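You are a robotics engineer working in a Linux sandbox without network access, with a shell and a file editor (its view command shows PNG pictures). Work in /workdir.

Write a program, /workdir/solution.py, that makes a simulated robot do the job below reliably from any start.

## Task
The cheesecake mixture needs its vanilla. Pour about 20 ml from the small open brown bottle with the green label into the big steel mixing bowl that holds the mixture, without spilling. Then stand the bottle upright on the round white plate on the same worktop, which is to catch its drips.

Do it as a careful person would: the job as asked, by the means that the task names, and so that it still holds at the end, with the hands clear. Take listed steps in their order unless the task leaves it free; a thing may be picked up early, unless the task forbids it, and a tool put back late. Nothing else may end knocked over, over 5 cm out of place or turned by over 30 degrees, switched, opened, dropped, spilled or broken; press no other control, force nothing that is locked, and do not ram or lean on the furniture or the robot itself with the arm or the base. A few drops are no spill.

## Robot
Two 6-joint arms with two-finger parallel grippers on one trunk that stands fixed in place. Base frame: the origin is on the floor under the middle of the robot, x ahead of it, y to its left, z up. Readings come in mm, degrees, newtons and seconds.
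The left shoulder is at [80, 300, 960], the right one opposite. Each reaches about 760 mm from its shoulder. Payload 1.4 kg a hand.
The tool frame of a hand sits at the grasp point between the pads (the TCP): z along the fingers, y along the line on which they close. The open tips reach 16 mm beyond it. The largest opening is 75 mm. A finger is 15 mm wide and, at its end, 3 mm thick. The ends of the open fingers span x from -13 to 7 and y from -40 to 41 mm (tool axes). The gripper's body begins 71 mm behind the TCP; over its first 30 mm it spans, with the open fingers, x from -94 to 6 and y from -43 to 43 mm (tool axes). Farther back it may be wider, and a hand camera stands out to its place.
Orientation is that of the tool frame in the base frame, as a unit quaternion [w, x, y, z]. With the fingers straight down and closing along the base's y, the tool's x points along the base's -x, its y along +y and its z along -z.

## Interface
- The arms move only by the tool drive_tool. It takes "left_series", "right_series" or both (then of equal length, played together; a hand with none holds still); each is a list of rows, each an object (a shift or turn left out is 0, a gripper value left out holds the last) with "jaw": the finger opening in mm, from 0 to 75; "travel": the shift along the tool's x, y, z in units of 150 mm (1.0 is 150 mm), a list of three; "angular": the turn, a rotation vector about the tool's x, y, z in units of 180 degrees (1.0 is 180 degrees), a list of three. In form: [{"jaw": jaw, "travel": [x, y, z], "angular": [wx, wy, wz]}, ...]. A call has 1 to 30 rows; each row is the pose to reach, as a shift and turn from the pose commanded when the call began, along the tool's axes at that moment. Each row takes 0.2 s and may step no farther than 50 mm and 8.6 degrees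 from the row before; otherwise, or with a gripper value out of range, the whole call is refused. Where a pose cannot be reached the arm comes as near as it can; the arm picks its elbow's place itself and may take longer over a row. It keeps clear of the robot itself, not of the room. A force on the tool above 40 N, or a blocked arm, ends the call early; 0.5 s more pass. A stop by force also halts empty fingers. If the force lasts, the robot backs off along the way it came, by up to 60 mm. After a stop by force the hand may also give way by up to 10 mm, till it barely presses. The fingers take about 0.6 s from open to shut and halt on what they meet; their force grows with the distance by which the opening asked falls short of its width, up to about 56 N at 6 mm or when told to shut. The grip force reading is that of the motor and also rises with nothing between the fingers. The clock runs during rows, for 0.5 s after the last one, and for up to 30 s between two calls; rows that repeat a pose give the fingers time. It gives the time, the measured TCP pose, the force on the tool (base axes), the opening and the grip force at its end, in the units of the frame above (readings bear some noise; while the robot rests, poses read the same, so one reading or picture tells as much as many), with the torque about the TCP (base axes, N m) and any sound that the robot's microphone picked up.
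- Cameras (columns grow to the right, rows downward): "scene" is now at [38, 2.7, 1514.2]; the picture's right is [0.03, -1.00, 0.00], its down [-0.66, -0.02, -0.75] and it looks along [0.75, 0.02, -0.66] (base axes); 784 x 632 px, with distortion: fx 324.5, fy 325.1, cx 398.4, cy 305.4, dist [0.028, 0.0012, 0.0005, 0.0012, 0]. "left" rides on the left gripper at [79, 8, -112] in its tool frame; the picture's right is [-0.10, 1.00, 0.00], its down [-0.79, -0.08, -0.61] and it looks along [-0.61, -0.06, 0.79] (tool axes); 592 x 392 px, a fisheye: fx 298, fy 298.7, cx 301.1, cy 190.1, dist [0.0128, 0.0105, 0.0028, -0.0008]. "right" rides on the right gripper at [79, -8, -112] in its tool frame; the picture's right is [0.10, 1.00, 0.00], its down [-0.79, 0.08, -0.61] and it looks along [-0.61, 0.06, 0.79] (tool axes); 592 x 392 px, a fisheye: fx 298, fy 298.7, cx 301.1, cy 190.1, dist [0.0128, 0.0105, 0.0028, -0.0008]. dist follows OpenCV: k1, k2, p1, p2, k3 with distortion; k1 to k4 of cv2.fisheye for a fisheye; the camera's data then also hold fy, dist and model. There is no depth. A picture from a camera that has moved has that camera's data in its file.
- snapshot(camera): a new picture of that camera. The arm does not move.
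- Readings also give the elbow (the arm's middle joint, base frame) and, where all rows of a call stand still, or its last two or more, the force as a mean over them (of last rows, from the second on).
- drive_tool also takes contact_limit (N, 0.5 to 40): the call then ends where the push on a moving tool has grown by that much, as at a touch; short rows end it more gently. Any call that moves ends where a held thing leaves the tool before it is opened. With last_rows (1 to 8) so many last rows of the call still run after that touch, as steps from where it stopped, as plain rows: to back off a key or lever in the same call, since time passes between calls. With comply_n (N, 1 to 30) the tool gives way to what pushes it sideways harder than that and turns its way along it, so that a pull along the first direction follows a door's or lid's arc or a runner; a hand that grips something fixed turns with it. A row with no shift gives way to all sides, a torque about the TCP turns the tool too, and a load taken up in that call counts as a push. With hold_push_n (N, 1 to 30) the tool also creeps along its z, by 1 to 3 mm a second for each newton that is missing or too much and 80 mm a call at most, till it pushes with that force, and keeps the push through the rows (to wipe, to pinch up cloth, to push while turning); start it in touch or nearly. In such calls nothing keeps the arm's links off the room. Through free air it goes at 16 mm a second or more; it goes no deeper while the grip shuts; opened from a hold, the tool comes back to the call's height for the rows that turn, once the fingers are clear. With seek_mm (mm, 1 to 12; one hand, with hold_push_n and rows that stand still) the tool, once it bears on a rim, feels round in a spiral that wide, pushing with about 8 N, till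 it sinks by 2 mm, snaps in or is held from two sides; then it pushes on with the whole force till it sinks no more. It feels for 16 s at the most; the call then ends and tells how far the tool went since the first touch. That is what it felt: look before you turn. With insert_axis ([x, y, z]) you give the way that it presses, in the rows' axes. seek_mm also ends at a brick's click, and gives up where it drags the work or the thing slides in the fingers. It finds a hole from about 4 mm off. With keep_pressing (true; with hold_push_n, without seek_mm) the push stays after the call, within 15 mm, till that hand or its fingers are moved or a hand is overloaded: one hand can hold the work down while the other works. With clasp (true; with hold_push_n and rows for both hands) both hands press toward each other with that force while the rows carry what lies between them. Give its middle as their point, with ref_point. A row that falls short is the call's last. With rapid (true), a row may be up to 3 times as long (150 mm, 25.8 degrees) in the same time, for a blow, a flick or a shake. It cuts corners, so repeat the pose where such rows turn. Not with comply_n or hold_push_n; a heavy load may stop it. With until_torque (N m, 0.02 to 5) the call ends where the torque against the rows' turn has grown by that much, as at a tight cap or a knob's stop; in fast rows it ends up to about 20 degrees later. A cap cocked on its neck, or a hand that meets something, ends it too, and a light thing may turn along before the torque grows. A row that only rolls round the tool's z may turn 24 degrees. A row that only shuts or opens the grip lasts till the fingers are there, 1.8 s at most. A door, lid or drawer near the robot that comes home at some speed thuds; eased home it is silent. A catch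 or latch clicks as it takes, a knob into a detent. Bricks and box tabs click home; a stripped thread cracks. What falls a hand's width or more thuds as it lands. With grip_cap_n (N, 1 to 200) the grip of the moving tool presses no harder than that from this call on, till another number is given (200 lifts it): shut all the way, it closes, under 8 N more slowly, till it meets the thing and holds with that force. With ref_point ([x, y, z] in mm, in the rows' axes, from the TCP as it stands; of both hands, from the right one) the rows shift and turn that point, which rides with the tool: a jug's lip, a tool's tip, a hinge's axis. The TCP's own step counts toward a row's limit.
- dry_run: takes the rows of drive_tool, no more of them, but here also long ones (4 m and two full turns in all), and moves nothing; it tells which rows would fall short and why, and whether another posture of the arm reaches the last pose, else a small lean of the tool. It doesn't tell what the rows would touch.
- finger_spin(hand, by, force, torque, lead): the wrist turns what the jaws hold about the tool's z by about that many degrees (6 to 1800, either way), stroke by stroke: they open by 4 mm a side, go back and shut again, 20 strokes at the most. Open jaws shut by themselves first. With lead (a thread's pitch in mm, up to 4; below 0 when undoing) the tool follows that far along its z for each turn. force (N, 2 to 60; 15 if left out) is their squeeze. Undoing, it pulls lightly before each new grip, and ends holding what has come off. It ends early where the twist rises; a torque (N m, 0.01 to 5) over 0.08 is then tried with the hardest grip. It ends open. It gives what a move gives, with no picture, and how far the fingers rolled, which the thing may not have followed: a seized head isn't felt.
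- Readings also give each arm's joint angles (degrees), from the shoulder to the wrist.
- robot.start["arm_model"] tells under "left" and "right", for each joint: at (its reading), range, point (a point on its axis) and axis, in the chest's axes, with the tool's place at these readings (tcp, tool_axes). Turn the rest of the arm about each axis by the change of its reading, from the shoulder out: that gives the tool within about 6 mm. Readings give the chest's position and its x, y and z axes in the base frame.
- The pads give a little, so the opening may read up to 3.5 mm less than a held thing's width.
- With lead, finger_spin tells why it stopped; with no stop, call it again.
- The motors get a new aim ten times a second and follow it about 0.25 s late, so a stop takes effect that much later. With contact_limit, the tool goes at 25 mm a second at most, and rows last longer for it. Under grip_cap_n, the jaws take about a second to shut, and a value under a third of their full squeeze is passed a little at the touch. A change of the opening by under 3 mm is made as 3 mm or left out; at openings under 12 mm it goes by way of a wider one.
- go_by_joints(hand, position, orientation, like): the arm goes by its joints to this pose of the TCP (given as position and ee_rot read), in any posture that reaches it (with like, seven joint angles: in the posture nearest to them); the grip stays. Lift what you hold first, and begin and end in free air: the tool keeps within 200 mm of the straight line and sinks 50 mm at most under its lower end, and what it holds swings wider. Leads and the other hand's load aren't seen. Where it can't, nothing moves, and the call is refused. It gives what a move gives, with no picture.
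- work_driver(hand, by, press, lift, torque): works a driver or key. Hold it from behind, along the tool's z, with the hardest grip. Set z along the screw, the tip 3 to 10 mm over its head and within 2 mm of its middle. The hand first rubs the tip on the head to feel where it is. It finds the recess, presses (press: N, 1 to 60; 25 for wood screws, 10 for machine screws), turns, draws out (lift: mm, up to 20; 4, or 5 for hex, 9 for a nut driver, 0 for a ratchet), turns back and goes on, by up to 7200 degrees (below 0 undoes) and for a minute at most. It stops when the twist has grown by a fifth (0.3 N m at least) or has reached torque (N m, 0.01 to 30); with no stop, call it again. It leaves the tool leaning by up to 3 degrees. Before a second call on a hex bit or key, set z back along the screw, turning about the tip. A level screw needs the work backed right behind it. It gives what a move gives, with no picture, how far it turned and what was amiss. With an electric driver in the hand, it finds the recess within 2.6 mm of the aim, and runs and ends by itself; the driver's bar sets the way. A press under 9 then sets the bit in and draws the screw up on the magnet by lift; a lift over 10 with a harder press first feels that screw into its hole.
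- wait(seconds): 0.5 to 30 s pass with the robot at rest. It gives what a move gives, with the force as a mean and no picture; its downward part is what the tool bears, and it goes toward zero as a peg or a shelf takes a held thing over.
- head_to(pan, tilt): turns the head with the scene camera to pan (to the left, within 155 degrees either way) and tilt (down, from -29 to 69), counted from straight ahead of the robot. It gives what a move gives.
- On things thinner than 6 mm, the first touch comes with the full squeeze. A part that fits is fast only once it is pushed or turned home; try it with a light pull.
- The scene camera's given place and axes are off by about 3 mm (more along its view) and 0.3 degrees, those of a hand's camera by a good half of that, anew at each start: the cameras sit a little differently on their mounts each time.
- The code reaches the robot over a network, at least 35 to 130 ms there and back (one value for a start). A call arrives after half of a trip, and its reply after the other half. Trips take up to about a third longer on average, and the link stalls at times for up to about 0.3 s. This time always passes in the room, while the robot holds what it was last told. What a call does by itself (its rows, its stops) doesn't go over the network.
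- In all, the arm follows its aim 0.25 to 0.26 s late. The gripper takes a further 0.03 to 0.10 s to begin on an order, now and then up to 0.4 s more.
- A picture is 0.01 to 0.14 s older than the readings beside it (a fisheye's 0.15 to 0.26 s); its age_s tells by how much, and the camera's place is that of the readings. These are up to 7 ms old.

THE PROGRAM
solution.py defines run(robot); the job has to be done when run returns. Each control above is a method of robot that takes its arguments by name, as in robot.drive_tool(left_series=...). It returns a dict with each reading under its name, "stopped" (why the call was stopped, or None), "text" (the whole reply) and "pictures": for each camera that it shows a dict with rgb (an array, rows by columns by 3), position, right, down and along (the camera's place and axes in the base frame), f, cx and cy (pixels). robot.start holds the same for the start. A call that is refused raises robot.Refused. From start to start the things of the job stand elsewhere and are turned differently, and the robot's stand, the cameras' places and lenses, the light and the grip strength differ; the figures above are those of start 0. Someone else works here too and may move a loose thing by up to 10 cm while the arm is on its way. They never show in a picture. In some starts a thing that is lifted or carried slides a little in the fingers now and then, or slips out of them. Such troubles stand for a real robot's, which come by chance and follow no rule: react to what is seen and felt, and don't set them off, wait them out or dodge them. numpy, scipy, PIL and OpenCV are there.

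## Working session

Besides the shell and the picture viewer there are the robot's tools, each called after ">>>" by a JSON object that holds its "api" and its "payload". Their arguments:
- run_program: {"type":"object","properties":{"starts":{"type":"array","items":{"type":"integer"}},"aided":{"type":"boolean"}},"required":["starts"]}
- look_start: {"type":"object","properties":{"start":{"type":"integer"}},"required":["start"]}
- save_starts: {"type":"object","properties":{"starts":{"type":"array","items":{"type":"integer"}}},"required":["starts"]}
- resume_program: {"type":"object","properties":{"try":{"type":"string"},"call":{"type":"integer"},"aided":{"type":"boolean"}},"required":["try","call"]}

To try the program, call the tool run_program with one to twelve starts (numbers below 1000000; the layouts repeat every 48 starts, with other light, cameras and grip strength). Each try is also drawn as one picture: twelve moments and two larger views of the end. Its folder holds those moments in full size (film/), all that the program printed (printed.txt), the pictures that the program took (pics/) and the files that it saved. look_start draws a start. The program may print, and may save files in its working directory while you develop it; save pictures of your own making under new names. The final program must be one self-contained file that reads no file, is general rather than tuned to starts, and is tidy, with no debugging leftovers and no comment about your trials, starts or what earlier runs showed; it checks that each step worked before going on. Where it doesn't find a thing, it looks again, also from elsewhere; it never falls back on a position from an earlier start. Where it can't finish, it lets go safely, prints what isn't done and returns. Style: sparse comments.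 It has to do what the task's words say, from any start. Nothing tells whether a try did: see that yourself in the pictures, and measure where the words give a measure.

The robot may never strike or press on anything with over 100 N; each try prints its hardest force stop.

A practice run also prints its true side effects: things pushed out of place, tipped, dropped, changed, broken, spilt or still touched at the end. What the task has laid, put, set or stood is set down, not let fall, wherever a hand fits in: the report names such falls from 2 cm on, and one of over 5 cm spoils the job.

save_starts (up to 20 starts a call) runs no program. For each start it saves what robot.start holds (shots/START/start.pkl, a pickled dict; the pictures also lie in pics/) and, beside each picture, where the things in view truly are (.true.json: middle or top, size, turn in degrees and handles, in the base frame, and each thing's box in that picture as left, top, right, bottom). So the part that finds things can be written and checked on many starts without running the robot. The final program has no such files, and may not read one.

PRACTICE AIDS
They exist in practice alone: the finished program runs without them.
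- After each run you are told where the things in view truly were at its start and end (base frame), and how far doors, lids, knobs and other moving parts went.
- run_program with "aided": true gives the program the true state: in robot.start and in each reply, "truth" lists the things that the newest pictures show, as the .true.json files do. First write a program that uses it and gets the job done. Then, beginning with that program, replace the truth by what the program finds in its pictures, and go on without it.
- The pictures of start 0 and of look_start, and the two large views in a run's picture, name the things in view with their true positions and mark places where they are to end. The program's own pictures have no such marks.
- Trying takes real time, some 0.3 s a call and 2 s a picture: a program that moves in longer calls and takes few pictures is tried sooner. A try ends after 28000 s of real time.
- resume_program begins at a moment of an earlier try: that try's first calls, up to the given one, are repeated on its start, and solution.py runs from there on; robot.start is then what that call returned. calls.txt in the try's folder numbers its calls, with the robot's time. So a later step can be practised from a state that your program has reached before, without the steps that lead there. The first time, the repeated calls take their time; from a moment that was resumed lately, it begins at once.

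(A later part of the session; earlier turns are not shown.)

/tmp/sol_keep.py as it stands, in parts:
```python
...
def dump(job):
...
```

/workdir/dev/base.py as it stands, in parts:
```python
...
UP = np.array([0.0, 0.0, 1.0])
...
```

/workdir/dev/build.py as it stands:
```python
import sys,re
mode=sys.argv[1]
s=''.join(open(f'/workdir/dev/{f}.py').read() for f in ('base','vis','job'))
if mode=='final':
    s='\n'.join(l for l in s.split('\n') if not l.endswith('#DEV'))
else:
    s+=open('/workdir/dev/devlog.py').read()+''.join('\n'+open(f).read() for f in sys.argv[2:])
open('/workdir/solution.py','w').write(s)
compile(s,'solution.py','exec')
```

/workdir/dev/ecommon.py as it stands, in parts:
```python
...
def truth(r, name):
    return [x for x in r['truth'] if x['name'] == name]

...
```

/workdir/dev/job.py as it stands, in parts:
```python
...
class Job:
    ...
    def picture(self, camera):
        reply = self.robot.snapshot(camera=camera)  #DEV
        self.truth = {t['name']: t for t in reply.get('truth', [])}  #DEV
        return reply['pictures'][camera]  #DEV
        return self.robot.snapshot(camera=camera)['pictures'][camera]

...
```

```bash
cd /workdir && cat > dev/x_rest.py <<'EOF'
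def run(robot):
    job = Job(robot)
    hand = job.left
    hand.jaw, hand.width = 0.0, hand.gap
    axis = hand.R.T @ UP
    hand.held = (-52 * axis + np.array([0, 0, 7.]), axis)
    job.picture('scene')
    job.bowl = np.array(job.truth['steel mixing bowl']['centre'], float) + [0, 20, 0]
    try:
        dump(job)
    except Stop:
        pass
EOF
python3 dev/build.py dev dev/x_rest.py; python3 -c "
import cv2,glob
f=sorted(glob.glob('runs/031_start132/film/*.png'))[-1]; im=cv2.imread(f); print(im.shape); cv2.imwrite('dev/z.png',cv2.resize(im,None,fx=0.8,fy=0.8))"
```

```text
(400, 640, 3)
```

View /workdir/dev/z.png

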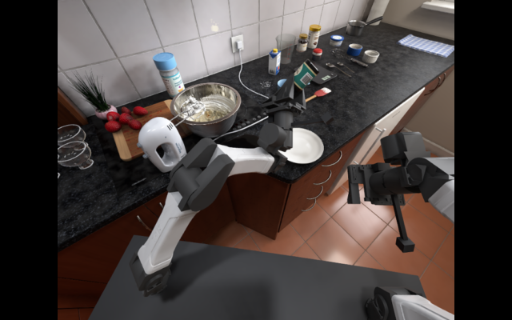

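>>> {"api": "resume_program", "payload": {"try": "030_start133", "call": 308, "aided": true}}

```text
start 133: the program ran to its end; ended at 139 s after 7 calls; force stops 0; side effects: vanilla bottle tipped; spilled 39 ml or g; vanilla bottle is still touched; something was spilt; picture: runs/032_start133/film.png
truly, at the start (base frame, mm): vanilla extract bottle middle [513.0, -33.0, 962.0], turned 127.0 degrees; steel mixing bowl middle [685.0, 266.0, 973.0], turned -45.0 degrees; side plate middle [653.0, -169.0, 910.0], turned 121.0 degrees; hand mixer middle [463.0, 361.0, 1002.0], turned -26.0 degrees; beater middle [563.0, 294.0, 1057.0], turned 64.0 degrees; beater middle [579.0, 326.0, 1057.0], turned 64.0 degrees; front left ring key middle [678.0, 162.0, 903.0], slid to -0.0 (shut 0.0, open 2.0); back left ring key middle [697.0, 144.0, 903.0], slid to -0.0 (shut 0.0, open 2.0); front right ring key middle [715.0, 125.0, 903.0], slid to -0.0 (shut 0.0, open 2.0); back right ring key middle [733.0, 107.0, 903.0], slid to -0.0 (shut 0.0, open 2.0); right pan cupboard door middle [427.0, 321.0, 509.0], turned to 0.0 degrees (shut 0.0, open 92.0); hob minus key middle [759.0, 81.0, 903.0], slid to -0.0 (shut 0.0, open 2.0); bamboo chopping board middle [642.0, 542.0, 911.0], turned -47.0 degrees; hob plus key middle [779.0, 61.0, 903.0], slid to -0.0 (shut 0.0, open 2.0); strawberry middle [617.0, 589.0, 941.0], turned -25.0 degrees; top baking drawer middle [799.0, -170.0, 756.0], slid to 0.0 (shut 0.0, open 380.0)
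truly, at the end (base frame, mm): vanilla extract bottle middle [603.0, -42.0, 1189.0], turned -143.0 degrees; steel mixing bowl middle [685.0, 266.0, 973.0], turned -45.0 degrees; side plate middle [653.0, -169.0, 910.0], turned 121.0 degrees; back right ring key middle [733.0, 107.0, 903.0], slid to -0.0 (shut 0.0, open 2.0); hob minus key middle [759.0, 81.0, 903.0], slid to -0.0 (shut 0.0, open 2.0); front right ring key middle [715.0, 125.0, 903.0], slid to -0.0 (shut 0.0, open 2.0); hob plus key middle [779.0, 61.0, 903.0], slid to -0.0 (shut 0.0, open 2.0); beater middle [563.0, 294.0, 1057.0], turned 64.0 degrees; back left ring key middle [697.0, 144.0, 903.0], slid to -0.0 (shut 0.0, open 2.0); black bottle cap middle [820.0, -113.0, 908.0], turned -45.0 degrees; hob power key middle [805.0, 35.0, 903.0], slid to -0.0 (shut 0.0, open 2.0); front left ring key middle [678.0, 162.0, 903.0], slid to -0.0 (shut 0.0, open 2.0); beater middle [579.0, 326.0, 1057.0], turned 64.0 degrees; mixer cord middle [881.0, 151.0, 909.0]
truly, parts that move: front left ring key slides from 0 (shut) to 2 (open) mm: -0 at the start, -0 to -0 on the way, -0 at the end; back left ring key slides from 0 (shut) to 2 (open) mm: -0 at the start, -0 to -0 on the way, -0 at the end; front right ring key slides from 0 (shut) to 2 (open) mm: -0 at the start, -0 to -0 on the way, -0 at the end; back right ring key slides from 0 (shut) to 2 (open) mm: -0 at the start, -0 to -0 on the way, -0 at the end; right pan cupboard door turns from 0 (shut) to 92 (open) degrees: 0 at the start, 0 to 0 on the way, 0 at the end; hob minus key slides from 0 (shut) to 2 (open) mm: -0 at the start, -0 to -0 on the way, -0 at the end; hob plus key slides from 0 (shut) to 2 (open) mm: -0 at the start, -0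 to -0 on the way, -0 at the end; top baking drawer slides from 0 (shut) to 380 (open) mm: 0 at the start, 0 to 0 on the way, 0 at the end
```

>>> {"api": "resume_program", "payload": {"try": "030_start134", "call": 182, "aided": true}}

```text
start 134: the program ran to its end; ended at 116 s after 7 calls; force stops 0; side effects: vanilla bottle tipped; spilled 49 ml or g; vanilla bottle is still touched; something was spilt; picture: runs/033_start134/film.png
truly, at the start (base frame, mm): vanilla extract bottle middle [578.0, 8.0, 962.0], turned 77.0 degrees; steel mixing bowl middle [685.0, 266.0, 973.0], turned -45.0 degrees; side plate middle [699.0, -231.0, 910.0], turned 5.0 degrees; hand mixer middle [463.0, 361.0, 1002.0], turned -26.0 degrees; beater middle [563.0, 294.0, 1057.0], turned 64.0 degrees; beater middle [579.0, 326.0, 1057.0], turned 64.0 degrees; front left ring key middle [678.0, 162.0, 903.0], slid to -0.0 (shut 0.0, open 2.0); back left ring key middle [697.0, 144.0, 903.0], slid to -0.0 (shut 0.0, open 2.0); front right ring key middle [715.0, 125.0, 903.0], slid to -0.0 (shut 0.0, open 2.0); back right ring key middle [733.0, 107.0, 903.0], slid to -0.0 (shut 0.0, open 2.0); right pan cupboard door middle [427.0, 321.0, 509.0], turned to 0.0 degrees (shut 0.0, open 92.0); hob minus key middle [759.0, 81.0, 903.0], slid to -0.0 (shut 0.0, open 2.0); bamboo chopping board middle [642.0, 542.0, 911.0], turned -47.0 degrees; hob plus key middle [779.0, 61.0, 903.0], slid to -0.0 (shut 0.0, open 2.0); strawberry middle [617.0, 589.0, 941.0], turned -25.0 degrees; top baking drawer middle [799.0, -170.0, 756.0], slid to 0.0 (shut 0.0, open 380.0)
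truly, at the end (base frame, mm): vanilla extract bottle middle [577.0, -36.0, 1210.0], turned -68.0 degrees; steel mixing bowl middle [685.0, 266.0, 973.0], turned -45.0 degrees; side plate middle [699.0, -231.0, 910.0], turned 5.0 degrees; beater middle [563.0, 294.0, 1057.0], turned 64.0 degrees; back right ring key middle [733.0, 107.0, 903.0], slid to -0.0 (shut 0.0, open 2.0); front right ring key middle [715.0, 125.0, 903.0], slid to -0.0 (shut 0.0, open 2.0); back left ring key middle [697.0, 144.0, 903.0], slid to -0.0 (shut 0.0, open 2.0); hob minus key middle [759.0, 81.0, 903.0], slid to -0.0 (shut 0.0, open 2.0); front left ring key middle [678.0, 162.0, 903.0], slid to -0.0 (shut 0.0, open 2.0); hob plus key middle [779.0, 61.0, 903.0], slid to -0.0 (shut 0.0, open 2.0); beater middle [579.0, 326.0, 1057.0], turned 64.0 degrees; hob power key middle [805.0, 35.0, 903.0], slid to -0.0 (shut 0.0, open 2.0); black bottle cap middle [820.0, -113.0, 908.0], turned -45.0 degrees
truly, parts that move: front left ring key slides from 0 (shut) to 2 (open) mm: -0 at the start, -0 to -0 on the way, -0 at the end; back left ring key slides from 0 (shut) to 2 (open) mm: -0 at the start, -0 to -0 on the way, -0 at the end; front right ring key slides from 0 (shut) to 2 (open) mm: -0 at the start, -0 to -0 on the way, -0 at the end; back right ring key slides from 0 (shut) to 2 (open) mm: -0 at the start, -0 to -0 on the way, -0 at the end; right pan cupboard door turns from 0 (shut) to 92 (open) degrees: 0 at the start, 0 to 0 on the way, 0 at the end; hob minus key slides from 0 (shut) to 2 (open) mm: -0 at the start, -0 to -0 on the way, -0 at the end; hob plus key slides from 0 (shut) to 2 (open) mm: -0 at the start, -0 to -0 on the way, -0 at the end; top baking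 drawer slides from 0 (shut) to 380 (open) mm: 0 at the start, 0 to 0 on the way, 0 at the end
```

>>> {"api": "resume_program", "payload": {"try": "030_start135", "call": 284, "aided": true}}

```text
start 135: the program ran to its end; ended at 134 s after 7 calls; force stops 0; side effects: vanilla bottle tipped; spilled 40 ml or g; vanilla bottle is still touched; something was spilt; picture: runs/034_start135/film.png
truly, at the start (base frame, mm): vanilla extract bottle middle [552.0, 93.0, 962.0], turned -118.0 degrees; steel mixing bowl middle [685.0, 266.0, 973.0], turned -45.0 degrees; side plate middle [670.0, -194.0, 910.0], turned 49.0 degrees; hand mixer middle [463.0, 361.0, 1002.0], turned -26.0 degrees; beater middle [563.0, 294.0, 1057.0], turned 64.0 degrees; beater middle [579.0, 326.0, 1057.0], turned 64.0 degrees; front left ring key middle [678.0, 162.0, 903.0], slid to -0.0 (shut 0.0, open 2.0); back left ring key middle [697.0, 144.0, 903.0], slid to -0.0 (shut 0.0, open 2.0); front right ring key middle [715.0, 125.0, 903.0], slid to -0.0 (shut 0.0, open 2.0); right pan cupboard door middle [427.0, 321.0, 509.0], turned to 0.0 degrees (shut 0.0, open 92.0); bamboo chopping board middle [642.0, 542.0, 911.0], turned -47.0 degrees; strawberry middle [617.0, 589.0, 941.0], turned -25.0 degrees; top baking drawer middle [799.0, -170.0, 756.0], slid to 0.0 (shut 0.0, open 380.0)
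truly, at the end (base frame, mm): vanilla extract bottle middle [583.0, -29.0, 1201.0], turned 158.0 degrees; steel mixing bowl middle [685.0, 266.0, 973.0], turned -45.0 degrees; side plate middle [670.0, -194.0, 910.0], turned 49.0 degrees; beater middle [563.0, 294.0, 1057.0], turned 64.0 degrees; back right ring key middle [733.0, 107.0, 903.0], slid to -0.0 (shut 0.0, open 2.0); front right ring key middle [715.0, 125.0, 903.0], slid to -0.0 (shut 0.0, open 2.0); hob minus key middle [759.0, 81.0, 903.0], slid to -0.0 (shut 0.0, open 2.0); back left ring key middle [697.0, 144.0, 903.0], slid to -0.0 (shut 0.0, open 2.0); hob plus key middle [779.0, 61.0, 903.0], slid to -0.0 (shut 0.0, open 2.0); front left ring key middle [678.0, 162.0, 903.0], slid to -0.0 (shut 0.0, open 2.0); beater middle [579.0, 326.0, 1057.0], turned 64.0 degrees; hob power key middle [805.0, 35.0, 903.0], slid to -0.0 (shut 0.0, open 2.0); black bottle cap middle [820.0, -113.0, 908.0], turned -45.0 degrees
truly, parts that move: front left ring key slides from 0 (shut) to 2 (open) mm: -0 at the start, -0 to -0 on the way, -0 at the end; back left ring key slides from 0 (shut) to 2 (open) mm: -0 at the start, -0 to -0 on the way, -0 at the end; front right ring key slides from 0 (shut) to 2 (open) mm: -0 at the start, -0 to -0 on the way, -0 at the end; right pan cupboard door turns from 0 (shut) to 92 (open) degrees: 0 at the start, 0 to 0 on the way, 0 at the end; top baking drawer slides from 0 (shut) to 380 (open) mm: 0 at the start, 0 to 0 on the way, 0 at the end; back right ring key slides from 0 (shut) to 2 (open) mm: -0 at the start, -0 to -0 on the way, -0 at the end; hob minus key slides from 0 (shut) to 2 (open) mm: -0 at the start, -0 to -0 on the way, -0 at the end; hob plus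 key slides from 0 (shut) to 2 (open) mm: -0 at the start, -0 to -0 on the way, -0 at the end
```

>>> {"api": "resume_program", "payload": {"try": "030_start136", "call": 362, "aided": true}}

```text
start 136: the program ran to its end; ended at 164 s after 7 calls; force stops 0; side effects: vanilla bottle tipped; spilled 37 ml or g; vanilla bottle is still touched; something was spilt; picture: runs/035_start136/film.png
truly, at the start (base frame, mm): vanilla extract bottle middle [540.0, 33.0, 962.0], turned 35.0 degrees; steel mixing bowl middle [649.0, 302.0, 973.0], turned -45.0 degrees; side plate middle [610.0, -141.0, 910.0], turned -158.0 degrees; mixer speed switch middle [368.0, 425.0, 1014.0], slid to -0.0 (shut 0.0, open 21.0); hand mixer middle [428.0, 397.0, 1002.0], turned -26.0 degrees; beater middle [528.0, 329.0, 1057.0], turned 64.0 degrees; beater middle [543.0, 361.0, 1057.0], turned 64.0 degrees; front left ring key middle [643.0, 197.0, 903.0], slid to -0.0 (shut 0.0, open 2.0); back left ring key middle [661.0, 179.0, 903.0], slid to -0.0 (shut 0.0, open 2.0); right pan cupboard door middle [391.0, 357.0, 509.0], turned to 0.0 degrees (shut 0.0, open 92.0); front right ring key middle [680.0, 161.0, 903.0], slid to -0.0 (shut 0.0, open 2.0); bamboo chopping board middle [607.0, 577.0, 911.0], turned -47.0 degrees; back right ring key middle [698.0, 142.0, 903.0], slid to -0.0 (shut 0.0, open 2.0); top baking drawer middle [764.0, -134.0, 756.0], slid to 0.0 (shut 0.0, open 380.0); strawberry middle [582.0, 624.0, 941.0], turned -25.0 degrees; dessert glass middle [378.0, 723.0, 941.0], turned -45.0 degrees
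truly, at the end (base frame, mm): vanilla extract bottle middle [560.0, -8.0, 1197.0], turned -35.0 degrees; steel mixing bowl middle [649.0, 302.0, 973.0], turned -45.0 degrees; side plate middle [610.0, -141.0, 910.0], turned -158.0 degrees; beater middle [528.0, 329.0, 1057.0], turned 64.0 degrees; back right ring key middle [698.0, 142.0, 903.0], slid to -0.0 (shut 0.0, open 2.0); hob minus key middle [724.0, 116.0, 903.0], slid to -0.0 (shut 0.0, open 2.0); front right ring key middle [680.0, 161.0, 903.0], slid to -0.0 (shut 0.0, open 2.0); hob plus key middle [744.0, 96.0, 903.0], slid to -0.0 (shut 0.0, open 2.0); back left ring key middle [661.0, 179.0, 903.0], slid to -0.0 (shut 0.0, open 2.0); front left ring key middle [643.0, 197.0, 903.0], slid to -0.0 (shut 0.0, open 2.0); hob power key middle [770.0, 70.0, 903.0], slid to -0.0 (shut 0.0, open 2.0); black bottle cap middle [785.0, -78.0, 908.0], turned -45.0 degrees; beater middle [543.0, 361.0, 1057.0], turned 64.0 degrees; mixer cord middle [846.0, 187.0, 909.0]
truly, parts that move: mixer speed switch slides from 0 (shut) to 21 (open) mm: -0 at the start, -0 to -0 on the way, -0 at the end; front left ring key slides from 0 (shut) to 2 (open) mm: -0 at the start, -0 to -0 on the way, -0 at the end; back left ring key slides from 0 (shut) to 2 (open) mm: -0 at the start, -0 to -0 on the way, -0 at the end; right pan cupboard door turns from 0 (shut) to 92 (open) degrees: 0 at the start, 0 to 0 on the way, 0 at the end; front right ring key slides from 0 (shut) to 2 (open) mm: -0 at the start, -0 to -0 on the way, -0 at the end; back right ring key slides from 0 (shut) to 2 (open) mm: -0 at the start, -0 to -0 on the way, -0 at the end; top baking drawer slides from 0 (shut) to 380 (open) mm: 0 at the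 start, 0 to 0 on the way, 0 at the end; hob minus key slides from 0 (shut) to 2 (open) mm: -0 at the start, -0 to -0 on the way, -0 at the end
```

>>> {"api": "resume_program", "payload": {"try": "030_start137", "call": 273, "aided": true}}

```text
start 137: the program ran to its end; ended at 144 s after 7 calls; force stops 0; side effects: vanilla bottle tipped; spilled 42 ml or g; vanilla bottle is still touched; something was spilt; picture: runs/036_start137/film.png
truly, at the start (base frame, mm): vanilla extract bottle middle [542.0, 19.0, 962.0], turned -106.0 degrees; steel mixing bowl middle [649.0, 231.0, 973.0], turned -45.0 degrees; side plate middle [571.0, -179.0, 910.0], turned 132.0 degrees; mixer speed switch middle [368.0, 355.0, 1014.0], slid to -0.0 (shut 0.0, open 21.0); hand mixer middle [428.0, 326.0, 1002.0], turned -26.0 degrees; beater middle [528.0, 258.0, 1057.0], turned 64.0 degrees; beater middle [543.0, 291.0, 1057.0], turned 64.0 degrees; front left ring key middle [643.0, 127.0, 903.0], slid to -0.0 (shut 0.0, open 2.0); back left ring key middle [661.0, 108.0, 903.0], slid to -0.0 (shut 0.0, open 2.0); right pan cupboard door middle [391.0, 286.0, 509.0], turned to 0.0 degrees (shut 0.0, open 92.0); top baking drawer middle [764.0, -205.0, 756.0], slid to 0.0 (shut 0.0, open 380.0); bamboo chopping board middle [607.0, 507.0, 911.0], turned -47.0 degrees; front right ring key middle [680.0, 90.0, 903.0], slid to -0.0 (shut 0.0, open 2.0); black bottle cap middle [785.0, -148.0, 908.0], turned -45.0 degrees; dessert glass middle [378.0, 653.0, 941.0], turned -45.0 degrees; strawberry middle [582.0, 554.0, 941.0], turned -25.0 degrees
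truly, at the end (base frame, mm): vanilla extract bottle middle [554.0, -78.0, 1196.0], turned 148.0 degrees; steel mixing bowl middle [649.0, 231.0, 973.0], turned -45.0 degrees; side plate middle [571.0, -179.0, 910.0], turned 132.0 degrees; beater middle [528.0, 258.0, 1057.0], turned 64.0 degrees; back right ring key middle [698.0, 71.0, 903.0], slid to -0.0 (shut 0.0, open 2.0); hob minus key middle [724.0, 45.0, 903.0], slid to -0.0 (shut 0.0, open 2.0); front right ring key middle [680.0, 90.0, 903.0], slid to -0.0 (shut 0.0, open 2.0); hob plus key middle [744.0, 25.0, 903.0], slid to -0.0 (shut 0.0, open 2.0); back left ring key middle [661.0, 108.0, 903.0], slid to -0.0 (shut 0.0, open 2.0); front left ring key middle [643.0, 127.0, 903.0], slid to -0.0 (shut 0.0, open 2.0); black bottle cap middle [785.0, -148.0, 908.0], turned -45.0 degrees; hob power key middle [770.0, -1.0, 903.0], slid to -0.0 (shut 0.0, open 2.0); beater middle [543.0, 291.0, 1057.0], turned 64.0 degrees
truly, parts that move: mixer speed switch slides from 0 (shut) to 21 (open) mm: -0 at the start, -0 to -0 on the way, -0 at the end; front left ring key slides from 0 (shut) to 2 (open) mm: -0 at the start, -0 to -0 on the way, -0 at the end; back left ring key slides from 0 (shut) to 2 (open) mm: -0 at the start, -0 to -0 on the way, -0 at the end; right pan cupboard door turns from 0 (shut) to 92 (open) degrees: 0 at the start, 0 to 0 on the way, 0 at the end; top baking drawer slides from 0 (shut) to 380 (open) mm: 0 at the start, 0 to 0 on the way, 0 at the end; front right ring key slides from 0 (shut) to 2 (open) mm: -0 at the start, -0 to -0 on the way, -0 at the end; back right ring key slides from 0 (shut) to 2 (open) mm: -0 at the start, -0 to -0 on the way, -0 at the end; hob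 minus key slides from 0 (shut) to 2 (open) mm: -0 at the start, -0 to -0 on the way, -0 at the end
```

>>> {"api": "resume_program", "payload": {"try": "030_start138", "call": 167, "aided": true}}

```text
start 138: the program ran to its end; ended at 113 s after 7 calls; force stops 0; side effects: vanilla bottle tipped; spilled 56 ml or g; vanilla bottle is still touched; something was spilt; picture: runs/037_start138/film.png
truly, at the start (base frame, mm): vanilla extract bottle middle [574.0, 10.0, 962.0], turned -128.0 degrees; steel mixing bowl middle [685.0, 266.0, 973.0], turned -45.0 degrees; side plate middle [733.0, -226.0, 910.0], turned 131.0 degrees; hand mixer middle [463.0, 361.0, 1002.0], turned -26.0 degrees; beater middle [563.0, 294.0, 1057.0], turned 64.0 degrees; beater middle [579.0, 326.0, 1057.0], turned 64.0 degrees; front left ring key middle [678.0, 162.0, 903.0], slid to -0.0 (shut 0.0, open 2.0); back left ring key middle [697.0, 144.0, 903.0], slid to -0.0 (shut 0.0, open 2.0); front right ring key middle [715.0, 125.0, 903.0], slid to -0.0 (shut 0.0, open 2.0); back right ring key middle [733.0, 107.0, 903.0], slid to -0.0 (shut 0.0, open 2.0); right pan cupboard door middle [427.0, 321.0, 509.0], turned to 0.0 degrees (shut 0.0, open 92.0); hob minus key middle [759.0, 81.0, 903.0], slid to -0.0 (shut 0.0, open 2.0); bamboo chopping board middle [642.0, 542.0, 911.0], turned -47.0 degrees; hob plus key middle [779.0, 61.0, 903.0], slid to -0.0 (shut 0.0, open 2.0); strawberry middle [617.0, 589.0, 941.0], turned -25.0 degrees; top baking drawer middle [799.0, -170.0, 756.0], slid to 0.0 (shut 0.0, open 380.0)
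truly, at the end (base frame, mm): vanilla extract bottle middle [601.0, -44.0, 1194.0], turned 144.0 degrees; steel mixing bowl middle [685.0, 266.0, 973.0], turned -45.0 degrees; side plate middle [733.0, -226.0, 910.0], turned 131.0 degrees; back right ring key middle [733.0, 107.0, 903.0], slid to -0.0 (shut 0.0, open 2.0); hob minus key middle [759.0, 81.0, 903.0], slid to -0.0 (shut 0.0, open 2.0); front right ring key middle [715.0, 125.0, 903.0], slid to -0.0 (shut 0.0, open 2.0); beater middle [563.0, 294.0, 1057.0], turned 64.0 degrees; hob plus key middle [779.0, 61.0, 903.0], slid to -0.0 (shut 0.0, open 2.0); back left ring key middle [697.0, 144.0, 903.0], slid to -0.0 (shut 0.0, open 2.0); black bottle cap middle [820.0, -113.0, 908.0], turned -45.0 degrees; hob power key middle [805.0, 35.0, 903.0], slid to -0.0 (shut 0.0, open 2.0); front left ring key middle [678.0, 162.0, 903.0], slid to -0.0 (shut 0.0, open 2.0); beater middle [579.0, 326.0, 1057.0], turned 64.0 degrees
truly, parts that move: front left ring key slides from 0 (shut) to 2 (open) mm: -0 at the start, -0 to -0 on the way, -0 at the end; back left ring key slides from 0 (shut) to 2 (open) mm: -0 at the start, -0 to -0 on the way, -0 at the end; front right ring key slides from 0 (shut) to 2 (open) mm: -0 at the start, -0 to -0 on the way, -0 at the end; back right ring key slides from 0 (shut) to 2 (open) mm: -0 at the start, -0 to -0 on the way, -0 at the end; right pan cupboard door turns from 0 (shut) to 92 (open) degrees: 0 at the start, 0 to 0 on the way, 0 at the end; hob minus key slides from 0 (shut) to 2 (open) mm: -0 at the start, -0 to -0 on the way, -0 at the end; hob plus key slides from 0 (shut) to 2 (open) mm: -0 at the start, -0 to -0 on the way, -0 at the end; top baking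 drawer slides from 0 (shut) to 380 (open) mm: 0 at the start, 0 to 0 on the way, 0 at the end
```

>>> {"api": "resume_program", "payload": {"try": "030_start139", "call": 309, "aided": true}}

```text
start 139: the program ran to its end; ended at 146 s after 7 calls; force stops 0; side effects: vanilla bottle tipped; spilled 40 ml or g; vanilla bottle is still touched; something was spilt; picture: runs/038_start139/film.png
truly, at the start (base frame, mm): vanilla extract bottle middle [667.0, 1.0, 962.0], turned -100.0 degrees; steel mixing bowl middle [685.0, 266.0, 973.0], turned -45.0 degrees; side plate middle [704.0, -246.0, 910.0], turned 30.0 degrees; hand mixer middle [463.0, 361.0, 1002.0], turned -26.0 degrees; beater middle [563.0, 294.0, 1057.0], turned 64.0 degrees; beater middle [579.0, 326.0, 1057.0], turned 64.0 degrees; right pan cupboard door middle [427.0, 321.0, 509.0], turned to 0.0 degrees (shut 0.0, open 92.0); hob minus key middle [759.0, 81.0, 903.0], slid to -0.0 (shut 0.0, open 2.0); bamboo chopping board middle [642.0, 542.0, 911.0], turned -47.0 degrees; hob plus key middle [779.0, 61.0, 903.0], slid to -0.0 (shut 0.0, open 2.0); strawberry middle [617.0, 589.0, 941.0], turned -25.0 degrees; top baking drawer middle [799.0, -170.0, 756.0], slid to 0.0 (shut 0.0, open 380.0)
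truly, at the end (base frame, mm): vanilla extract bottle middle [608.0, -42.0, 1188.0], turned 105.0 degrees; steel mixing bowl middle [685.0, 266.0, 973.0], turned -45.0 degrees; side plate middle [704.0, -246.0, 910.0], turned 30.0 degrees; hob minus key middle [759.0, 81.0, 903.0], slid to -0.0 (shut 0.0, open 2.0); back right ring key middle [733.0, 107.0, 903.0], slid to -0.0 (shut 0.0, open 2.0); hob plus key middle [779.0, 61.0, 903.0], slid to -0.0 (shut 0.0, open 2.0); front right ring key middle [715.0, 125.0, 903.0], slid to -0.0 (shut 0.0, open 2.0); beater middle [563.0, 294.0, 1057.0], turned 64.0 degrees; back left ring key middle [697.0, 144.0, 903.0], slid to -0.0 (shut 0.0, open 2.0); black bottle cap middle [820.0, -113.0, 908.0], turned -45.0 degrees; hob power key middle [805.0, 35.0, 903.0], slid to -0.0 (shut 0.0, open 2.0); front left ring key middle [678.0, 162.0, 903.0], slid to -0.0 (shut 0.0, open 2.0); beater middle [579.0, 326.0, 1057.0], turned 64.0 degrees; mixer cord middle [881.0, 151.0, 909.0]
truly, parts that move: right pan cupboard door turns from 0 (shut) to 92 (open) degrees: 0 at the start, 0 to 0 on the way, 0 at the end; hob minus key slides from 0 (shut) to 2 (open) mm: -0 at the start, -0 to -0 on the way, -0 at the end; hob plus key slides from 0 (shut) to 2 (open) mm: -0 at the start, -0 to -0 on the way, -0 at the end; top baking drawer slides from 0 (shut) to 380 (open) mm: 0 at the start, 0 to 0 on the way, 0 at the end; second baking drawer slides from 0 (shut) to 380 (open) mm: 0 at the start, 0 to 0 on the way, 0 at the end; beater eject button slides from 0 (shut) to 5 (open) mm: -0 at the start, -0 to -0 on the way, -0 at the end; back right ring key slides from 0 (shut) to 2 (open) mm: -0 at the start, -0 to -0 on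 the way, -0 at the end; front right ring key slides from 0 (shut) to 2 (open) mm: -0 at the start, -0 to -0 on the way, -0 at the end
```

>>> {"api": "resume_program", "payload": {"try": "030_start140", "call": 271, "aided": true}}

```text
start 140: the program ran to its end; ended at 130 s after 7 calls; force stops 0; side effects: vanilla bottle tipped; spilled 43 ml or g; vanilla bottle is still touched; something was spilt; picture: runs/039_start140/film.png
truly, at the start (base frame, mm): vanilla extract bottle middle [520.0, 108.0, 962.0], turned -161.0 degrees; steel mixing bowl middle [649.0, 302.0, 973.0], turned -45.0 degrees; side plate middle [629.0, -132.0, 910.0], turned 118.0 degrees; mixer speed switch middle [368.0, 425.0, 1014.0], slid to -0.0 (shut 0.0, open 21.0); hand mixer middle [428.0, 397.0, 1002.0], turned -26.0 degrees; beater middle [528.0, 329.0, 1057.0], turned 64.0 degrees; beater middle [543.0, 361.0, 1057.0], turned 64.0 degrees; front left ring key middle [643.0, 197.0, 903.0], slid to -0.0 (shut 0.0, open 2.0); right pan cupboard door middle [391.0, 357.0, 509.0], turned to 0.0 degrees (shut 0.0, open 92.0); bamboo chopping board middle [607.0, 577.0, 911.0], turned -47.0 degrees; top baking drawer middle [764.0, -134.0, 756.0], slid to 0.0 (shut 0.0, open 380.0); strawberry middle [582.0, 624.0, 941.0], turned -25.0 degrees; dessert glass middle [378.0, 723.0, 941.0], turned -45.0 degrees
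truly, at the end (base frame, mm): vanilla extract bottle middle [544.0, -3.0, 1198.0], turned -159.0 degrees; steel mixing bowl middle [649.0, 302.0, 973.0], turned -45.0 degrees; side plate middle [629.0, -132.0, 910.0], turned 118.0 degrees; beater middle [528.0, 329.0, 1057.0], turned 64.0 degrees; back right ring key middle [698.0, 142.0, 903.0], slid to -0.0 (shut 0.0, open 2.0); front right ring key middle [680.0, 161.0, 903.0], slid to -0.0 (shut 0.0, open 2.0); hob minus key middle [724.0, 116.0, 903.0], slid to -0.0 (shut 0.0, open 2.0); back left ring key middle [661.0, 179.0, 903.0], slid to -0.0 (shut 0.0, open 2.0); hob plus key middle [744.0, 96.0, 903.0], slid to -0.0 (shut 0.0, open 2.0); front left ring key middle [643.0, 197.0, 903.0], slid to -0.0 (shut 0.0, open 2.0); hob power key middle [770.0, 70.0, 903.0], slid to -0.0 (shut 0.0, open 2.0); black bottle cap middle [785.0, -78.0, 908.0], turned -45.0 degrees; beater middle [543.0, 361.0, 1057.0], turned 64.0 degrees
truly, parts that move: mixer speed switch slides from 0 (shut) to 21 (open) mm: -0 at the start, -0 to -0 on the way, -0 at the end; front left ring key slides from 0 (shut) to 2 (open) mm: -0 at the start, -0 to -0 on the way, -0 at the end; right pan cupboard door turns from 0 (shut) to 92 (open) degrees: 0 at the start, 0 to 0 on the way, 0 at the end; top baking drawer slides from 0 (shut) to 380 (open) mm: 0 at the start, 0 to 0 on the way, 0 at the end; back right ring key slides from 0 (shut) to 2 (open) mm: -0 at the start, -0 to -0 on the way, -0 at the end; front right ring key slides from 0 (shut) to 2 (open) mm: -0 at the start, -0 to -0 on the way, -0 at the end; hob minus key slides from 0 (shut) to 2 (open) mm: -0 at the start, -0 to -0 on the way, -0 at the end; back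 left ring key slides from 0 (shut) to 2 (open) mm: -0 at the start, -0 to -0 on the way, -0 at the end
```

>>> {"api": "resume_program", "payload": {"try": "030_start141", "call": 188, "aided": true}}

```text
start 141: the program ran to its end; ended at 119 s after 7 calls; force stops 0; side effects: vanilla bottle tipped; spilled 52 ml or g; vanilla bottle is still touched; something was spilt; picture: runs/040_start141/film.png
truly, at the start (base frame, mm): vanilla extract bottle middle [513.0, -67.0, 962.0], turned 34.0 degrees; steel mixing bowl middle [685.0, 266.0, 973.0], turned -45.0 degrees; side plate middle [670.0, -190.0, 910.0], turned -24.0 degrees; hand mixer middle [463.0, 361.0, 1002.0], turned -26.0 degrees; beater middle [563.0, 294.0, 1057.0], turned 64.0 degrees; beater middle [579.0, 326.0, 1057.0], turned 64.0 degrees; front left ring key middle [678.0, 162.0, 903.0], slid to -0.0 (shut 0.0, open 2.0); back left ring key middle [697.0, 144.0, 903.0], slid to -0.0 (shut 0.0, open 2.0); front right ring key middle [715.0, 125.0, 903.0], slid to -0.0 (shut 0.0, open 2.0); right pan cupboard door middle [427.0, 321.0, 509.0], turned to 0.0 degrees (shut 0.0, open 92.0); bamboo chopping board middle [642.0, 542.0, 911.0], turned -47.0 degrees; strawberry middle [617.0, 589.0, 941.0], turned -25.0 degrees; top baking drawer middle [799.0, -170.0, 756.0], slid to 0.0 (shut 0.0, open 380.0)
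truly, at the end (base frame, mm): vanilla extract bottle middle [595.0, -41.0, 1201.0], turned -33.0 degrees; steel mixing bowl middle [685.0, 266.0, 973.0], turned -45.0 degrees; side plate middle [670.0, -190.0, 910.0], turned -24.0 degrees; beater middle [563.0, 294.0, 1057.0], turned 64.0 degrees; back right ring key middle [733.0, 107.0, 903.0], slid to -0.0 (shut 0.0, open 2.0); hob minus key middle [759.0, 81.0, 903.0], slid to -0.0 (shut 0.0, open 2.0); front right ring key middle [715.0, 125.0, 903.0], slid to -0.0 (shut 0.0, open 2.0); hob plus key middle [779.0, 61.0, 903.0], slid to -0.0 (shut 0.0, open 2.0); back left ring key middle [697.0, 144.0, 903.0], slid to -0.0 (shut 0.0, open 2.0); front left ring key middle [678.0, 162.0, 903.0], slid to -0.0 (shut 0.0, open 2.0); hob power key middle [805.0, 35.0, 903.0], slid to -0.0 (shut 0.0, open 2.0); black bottle cap middle [820.0, -113.0, 908.0], turned -45.0 degrees; beater middle [579.0, 326.0, 1057.0], turned 64.0 degrees
truly, parts that move: front left ring key slides from 0 (shut) to 2 (open) mm: -0 at the start, -0 to -0 on the way, -0 at the end; back left ring key slides from 0 (shut) to 2 (open) mm: -0 at the start, -0 to -0 on the way, -0 at the end; front right ring key slides from 0 (shut) to 2 (open) mm: -0 at the start, -0 to -0 on the way, -0 at the end; right pan cupboard door turns from 0 (shut) to 92 (open) degrees: 0 at the start, 0 to 0 on the way, 0 at the end; top baking drawer slides from 0 (shut) to 380 (open) mm: 0 at the start, 0 to 0 on the way, 0 at the end; back right ring key slides from 0 (shut) to 2 (open) mm: -0 at the start, -0 to -0 on the way, -0 at the end; hob minus key slides from 0 (shut) to 2 (open) mm: -0 at the start, -0 to -0 on the way, -0 at the end; hob plus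 key slides from 0 (shut) to 2 (open) mm: -0 at the start, -0 to -0 on the way, -0 at the end
```

>>> {"api": "resume_program", "payload": {"try": "030_start142", "call": 179, "aided": true}}

```text
start 142: the program ran to its end; ended at 106 s after 7 calls; force stops 0; side effects: vanilla bottle tipped; spilled 61 ml or g; vanilla bottle is still touched; something was spilt; picture: runs/041_start142/film.png
truly, at the start (base frame, mm): vanilla extract bottle middle [573.0, -13.0, 962.0], turned 49.0 degrees; steel mixing bowl middle [685.0, 266.0, 973.0], turned -45.0 degrees; side plate middle [686.0, -199.0, 910.0], turned -30.0 degrees; hand mixer middle [463.0, 361.0, 1002.0], turned -26.0 degrees; beater middle [563.0, 294.0, 1057.0], turned 64.0 degrees; beater middle [579.0, 326.0, 1057.0], turned 64.0 degrees; front left ring key middle [678.0, 162.0, 903.0], slid to -0.0 (shut 0.0, open 2.0); right pan cupboard door middle [427.0, 321.0, 509.0], turned to 0.0 degrees (shut 0.0, open 92.0); bamboo chopping board middle [642.0, 542.0, 911.0], turned -47.0 degrees; hob plus key middle [779.0, 61.0, 903.0], slid to -0.0 (shut 0.0, open 2.0); strawberry middle [617.0, 589.0, 941.0], turned -25.0 degrees; top baking drawer middle [799.0, -170.0, 756.0], slid to 0.0 (shut 0.0, open 380.0)
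truly, at the end (base frame, mm): vanilla extract bottle middle [601.0, -38.0, 1192.0], turned -38.0 degrees; steel mixing bowl middle [685.0, 266.0, 973.0], turned -45.0 degrees; side plate middle [686.0, -199.0, 910.0], turned -30.0 degrees; back right ring key middle [733.0, 107.0, 903.0], slid to -0.0 (shut 0.0, open 2.0); beater middle [563.0, 294.0, 1057.0], turned 64.0 degrees; hob minus key middle [759.0, 81.0, 903.0], slid to -0.0 (shut 0.0, open 2.0); front right ring key middle [715.0, 125.0, 903.0], slid to -0.0 (shut 0.0, open 2.0); hob plus key middle [779.0, 61.0, 903.0], slid to -0.0 (shut 0.0, open 2.0); back left ring key middle [697.0, 144.0, 903.0], slid to -0.0 (shut 0.0, open 2.0); black bottle cap middle [820.0, -113.0, 908.0], turned -45.0 degrees; hob power key middle [805.0, 35.0, 903.0], slid to -0.0 (shut 0.0, open 2.0); front left ring key middle [678.0, 162.0, 903.0], slid to -0.0 (shut 0.0, open 2.0); beater middle [579.0, 326.0, 1057.0], turned 64.0 degrees
truly, parts that move: front left ring key slides from 0 (shut) to 2 (open) mm: -0 at the start, -0 to -0 on the way, -0 at the end; right pan cupboard door turns from 0 (shut) to 92 (open) degrees: 0 at the start, 0 to 0 on the way, 0 at the end; hob plus key slides from 0 (shut) to 2 (open) mm: -0 at the start, -0 to -0 on the way, -0 at the end; top baking drawer slides from 0 (shut) to 380 (open) mm: 0 at the start, 0 to 0 on the way, 0 at the end; back right ring key slides from 0 (shut) to 2 (open) mm: -0 at the start, -0 to -0 on the way, -0 at the end; hob minus key slides from 0 (shut) to 2 (open) mm: -0 at the start, -0 to -0 on the way, -0 at the end; front right ring key slides from 0 (shut) to 2 (open) mm: -0 at the start, -0 to -0 on the way, -0 at the end; back left ring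 key slides from 0 (shut) to 2 (open) mm: -0 at the start, -0 to -0 on the way, -0 at the end
```

>>> {"api": "resume_program", "payload": {"try": "030_start143", "call": 285, "aided": true}}

```text
start 143: the program ran to its end; ended at 135 s after 7 calls; force stops 0; side effects: vanilla bottle tipped; spilled 44 ml or g; vanilla bottle is still touched; something was spilt; picture: runs/042_start143/film.png
truly, at the start (base frame, mm): vanilla extract bottle middle [525.0, 28.0, 962.0], turned -101.0 degrees; steel mixing bowl middle [649.0, 302.0, 973.0], turned -45.0 degrees; side plate middle [658.0, -174.0, 910.0], turned -55.0 degrees; mixer speed switch middle [368.0, 425.0, 1014.0], slid to -0.0 (shut 0.0, open 21.0); hand mixer middle [428.0, 397.0, 1002.0], turned -26.0 degrees; beater middle [528.0, 329.0, 1057.0], turned 64.0 degrees; beater middle [543.0, 361.0, 1057.0], turned 64.0 degrees; front left ring key middle [643.0, 197.0, 903.0], slid to -0.0 (shut 0.0, open 2.0); back left ring key middle [661.0, 179.0, 903.0], slid to -0.0 (shut 0.0, open 2.0); right pan cupboard door middle [391.0, 357.0, 509.0], turned to 0.0 degrees (shut 0.0, open 92.0); front right ring key middle [680.0, 161.0, 903.0], slid to -0.0 (shut 0.0, open 2.0); bamboo chopping board middle [607.0, 577.0, 911.0], turned -47.0 degrees; top baking drawer middle [764.0, -134.0, 756.0], slid to 0.0 (shut 0.0, open 380.0); back right ring key middle [698.0, 142.0, 903.0], slid to -0.0 (shut 0.0, open 2.0); strawberry middle [582.0, 624.0, 941.0], turned -25.0 degrees; black bottle cap middle [785.0, -78.0, 908.0], turned -45.0 degrees
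truly, at the end (base frame, mm): vanilla extract bottle middle [541.0, 3.0, 1203.0], turned 108.0 degrees; steel mixing bowl middle [649.0, 302.0, 973.0], turned -45.0 degrees; side plate middle [658.0, -174.0, 910.0], turned -55.0 degrees; beater middle [528.0, 329.0, 1057.0], turned 64.0 degrees; back right ring key middle [698.0, 142.0, 903.0], slid to -0.0 (shut 0.0, open 2.0); front right ring key middle [680.0, 161.0, 903.0], slid to -0.0 (shut 0.0, open 2.0); back left ring key middle [661.0, 179.0, 903.0], slid to -0.0 (shut 0.0, open 2.0); hob minus key middle [724.0, 116.0, 903.0], slid to -0.0 (shut 0.0, open 2.0); front left ring key middle [643.0, 197.0, 903.0], slid to -0.0 (shut 0.0, open 2.0); hob plus key middle [744.0, 96.0, 903.0], slid to -0.0 (shut 0.0, open 2.0); beater middle [543.0, 361.0, 1057.0], turned 64.0 degrees; hob power key middle [770.0, 70.0, 903.0], slid to -0.0 (shut 0.0, open 2.0); black bottle cap middle [785.0, -78.0, 908.0], turned -45.0 degrees
truly, parts that move: mixer speed switch slides from 0 (shut) to 21 (open) mm: -0 at the start, -0 to -0 on the way, -0 at the end; front left ring key slides from 0 (shut) to 2 (open) mm: -0 at the start, -0 to -0 on the way, -0 at the end; back left ring key slides from 0 (shut) to 2 (open) mm: -0 at the start, -0 to -0 on the way, -0 at the end; right pan cupboard door turns from 0 (shut) to 92 (open) degrees: 0 at the start, 0 to 0 on the way, 0 at the end; front right ring key slides from 0 (shut) to 2 (open) mm: -0 at the start, -0 to -0 on the way, -0 at the end; top baking drawer slides from 0 (shut) to 380 (open) mm: 0 at the start, 0 to 0 on the way, 0 at the end; back right ring key slides from 0 (shut) to 2 (open) mm: -0 at the start, -0 to -0 on the way, -0 at the end; hob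 minus key slides from 0 (shut) to 2 (open) mm: -0 at the start, -0 to -0 on the way, -0 at the end
```

```bash
cd /workdir && cat > dev/x_fill.py <<'EOF'
def fill(job):
    job.bowl = job.bowl + [0, 20, 0]
    dump(job)
Job.carry_to_bowl = fill
EOF
python3 dev/build.py dev dev/x_fill.py
```

```text
(no output)
```

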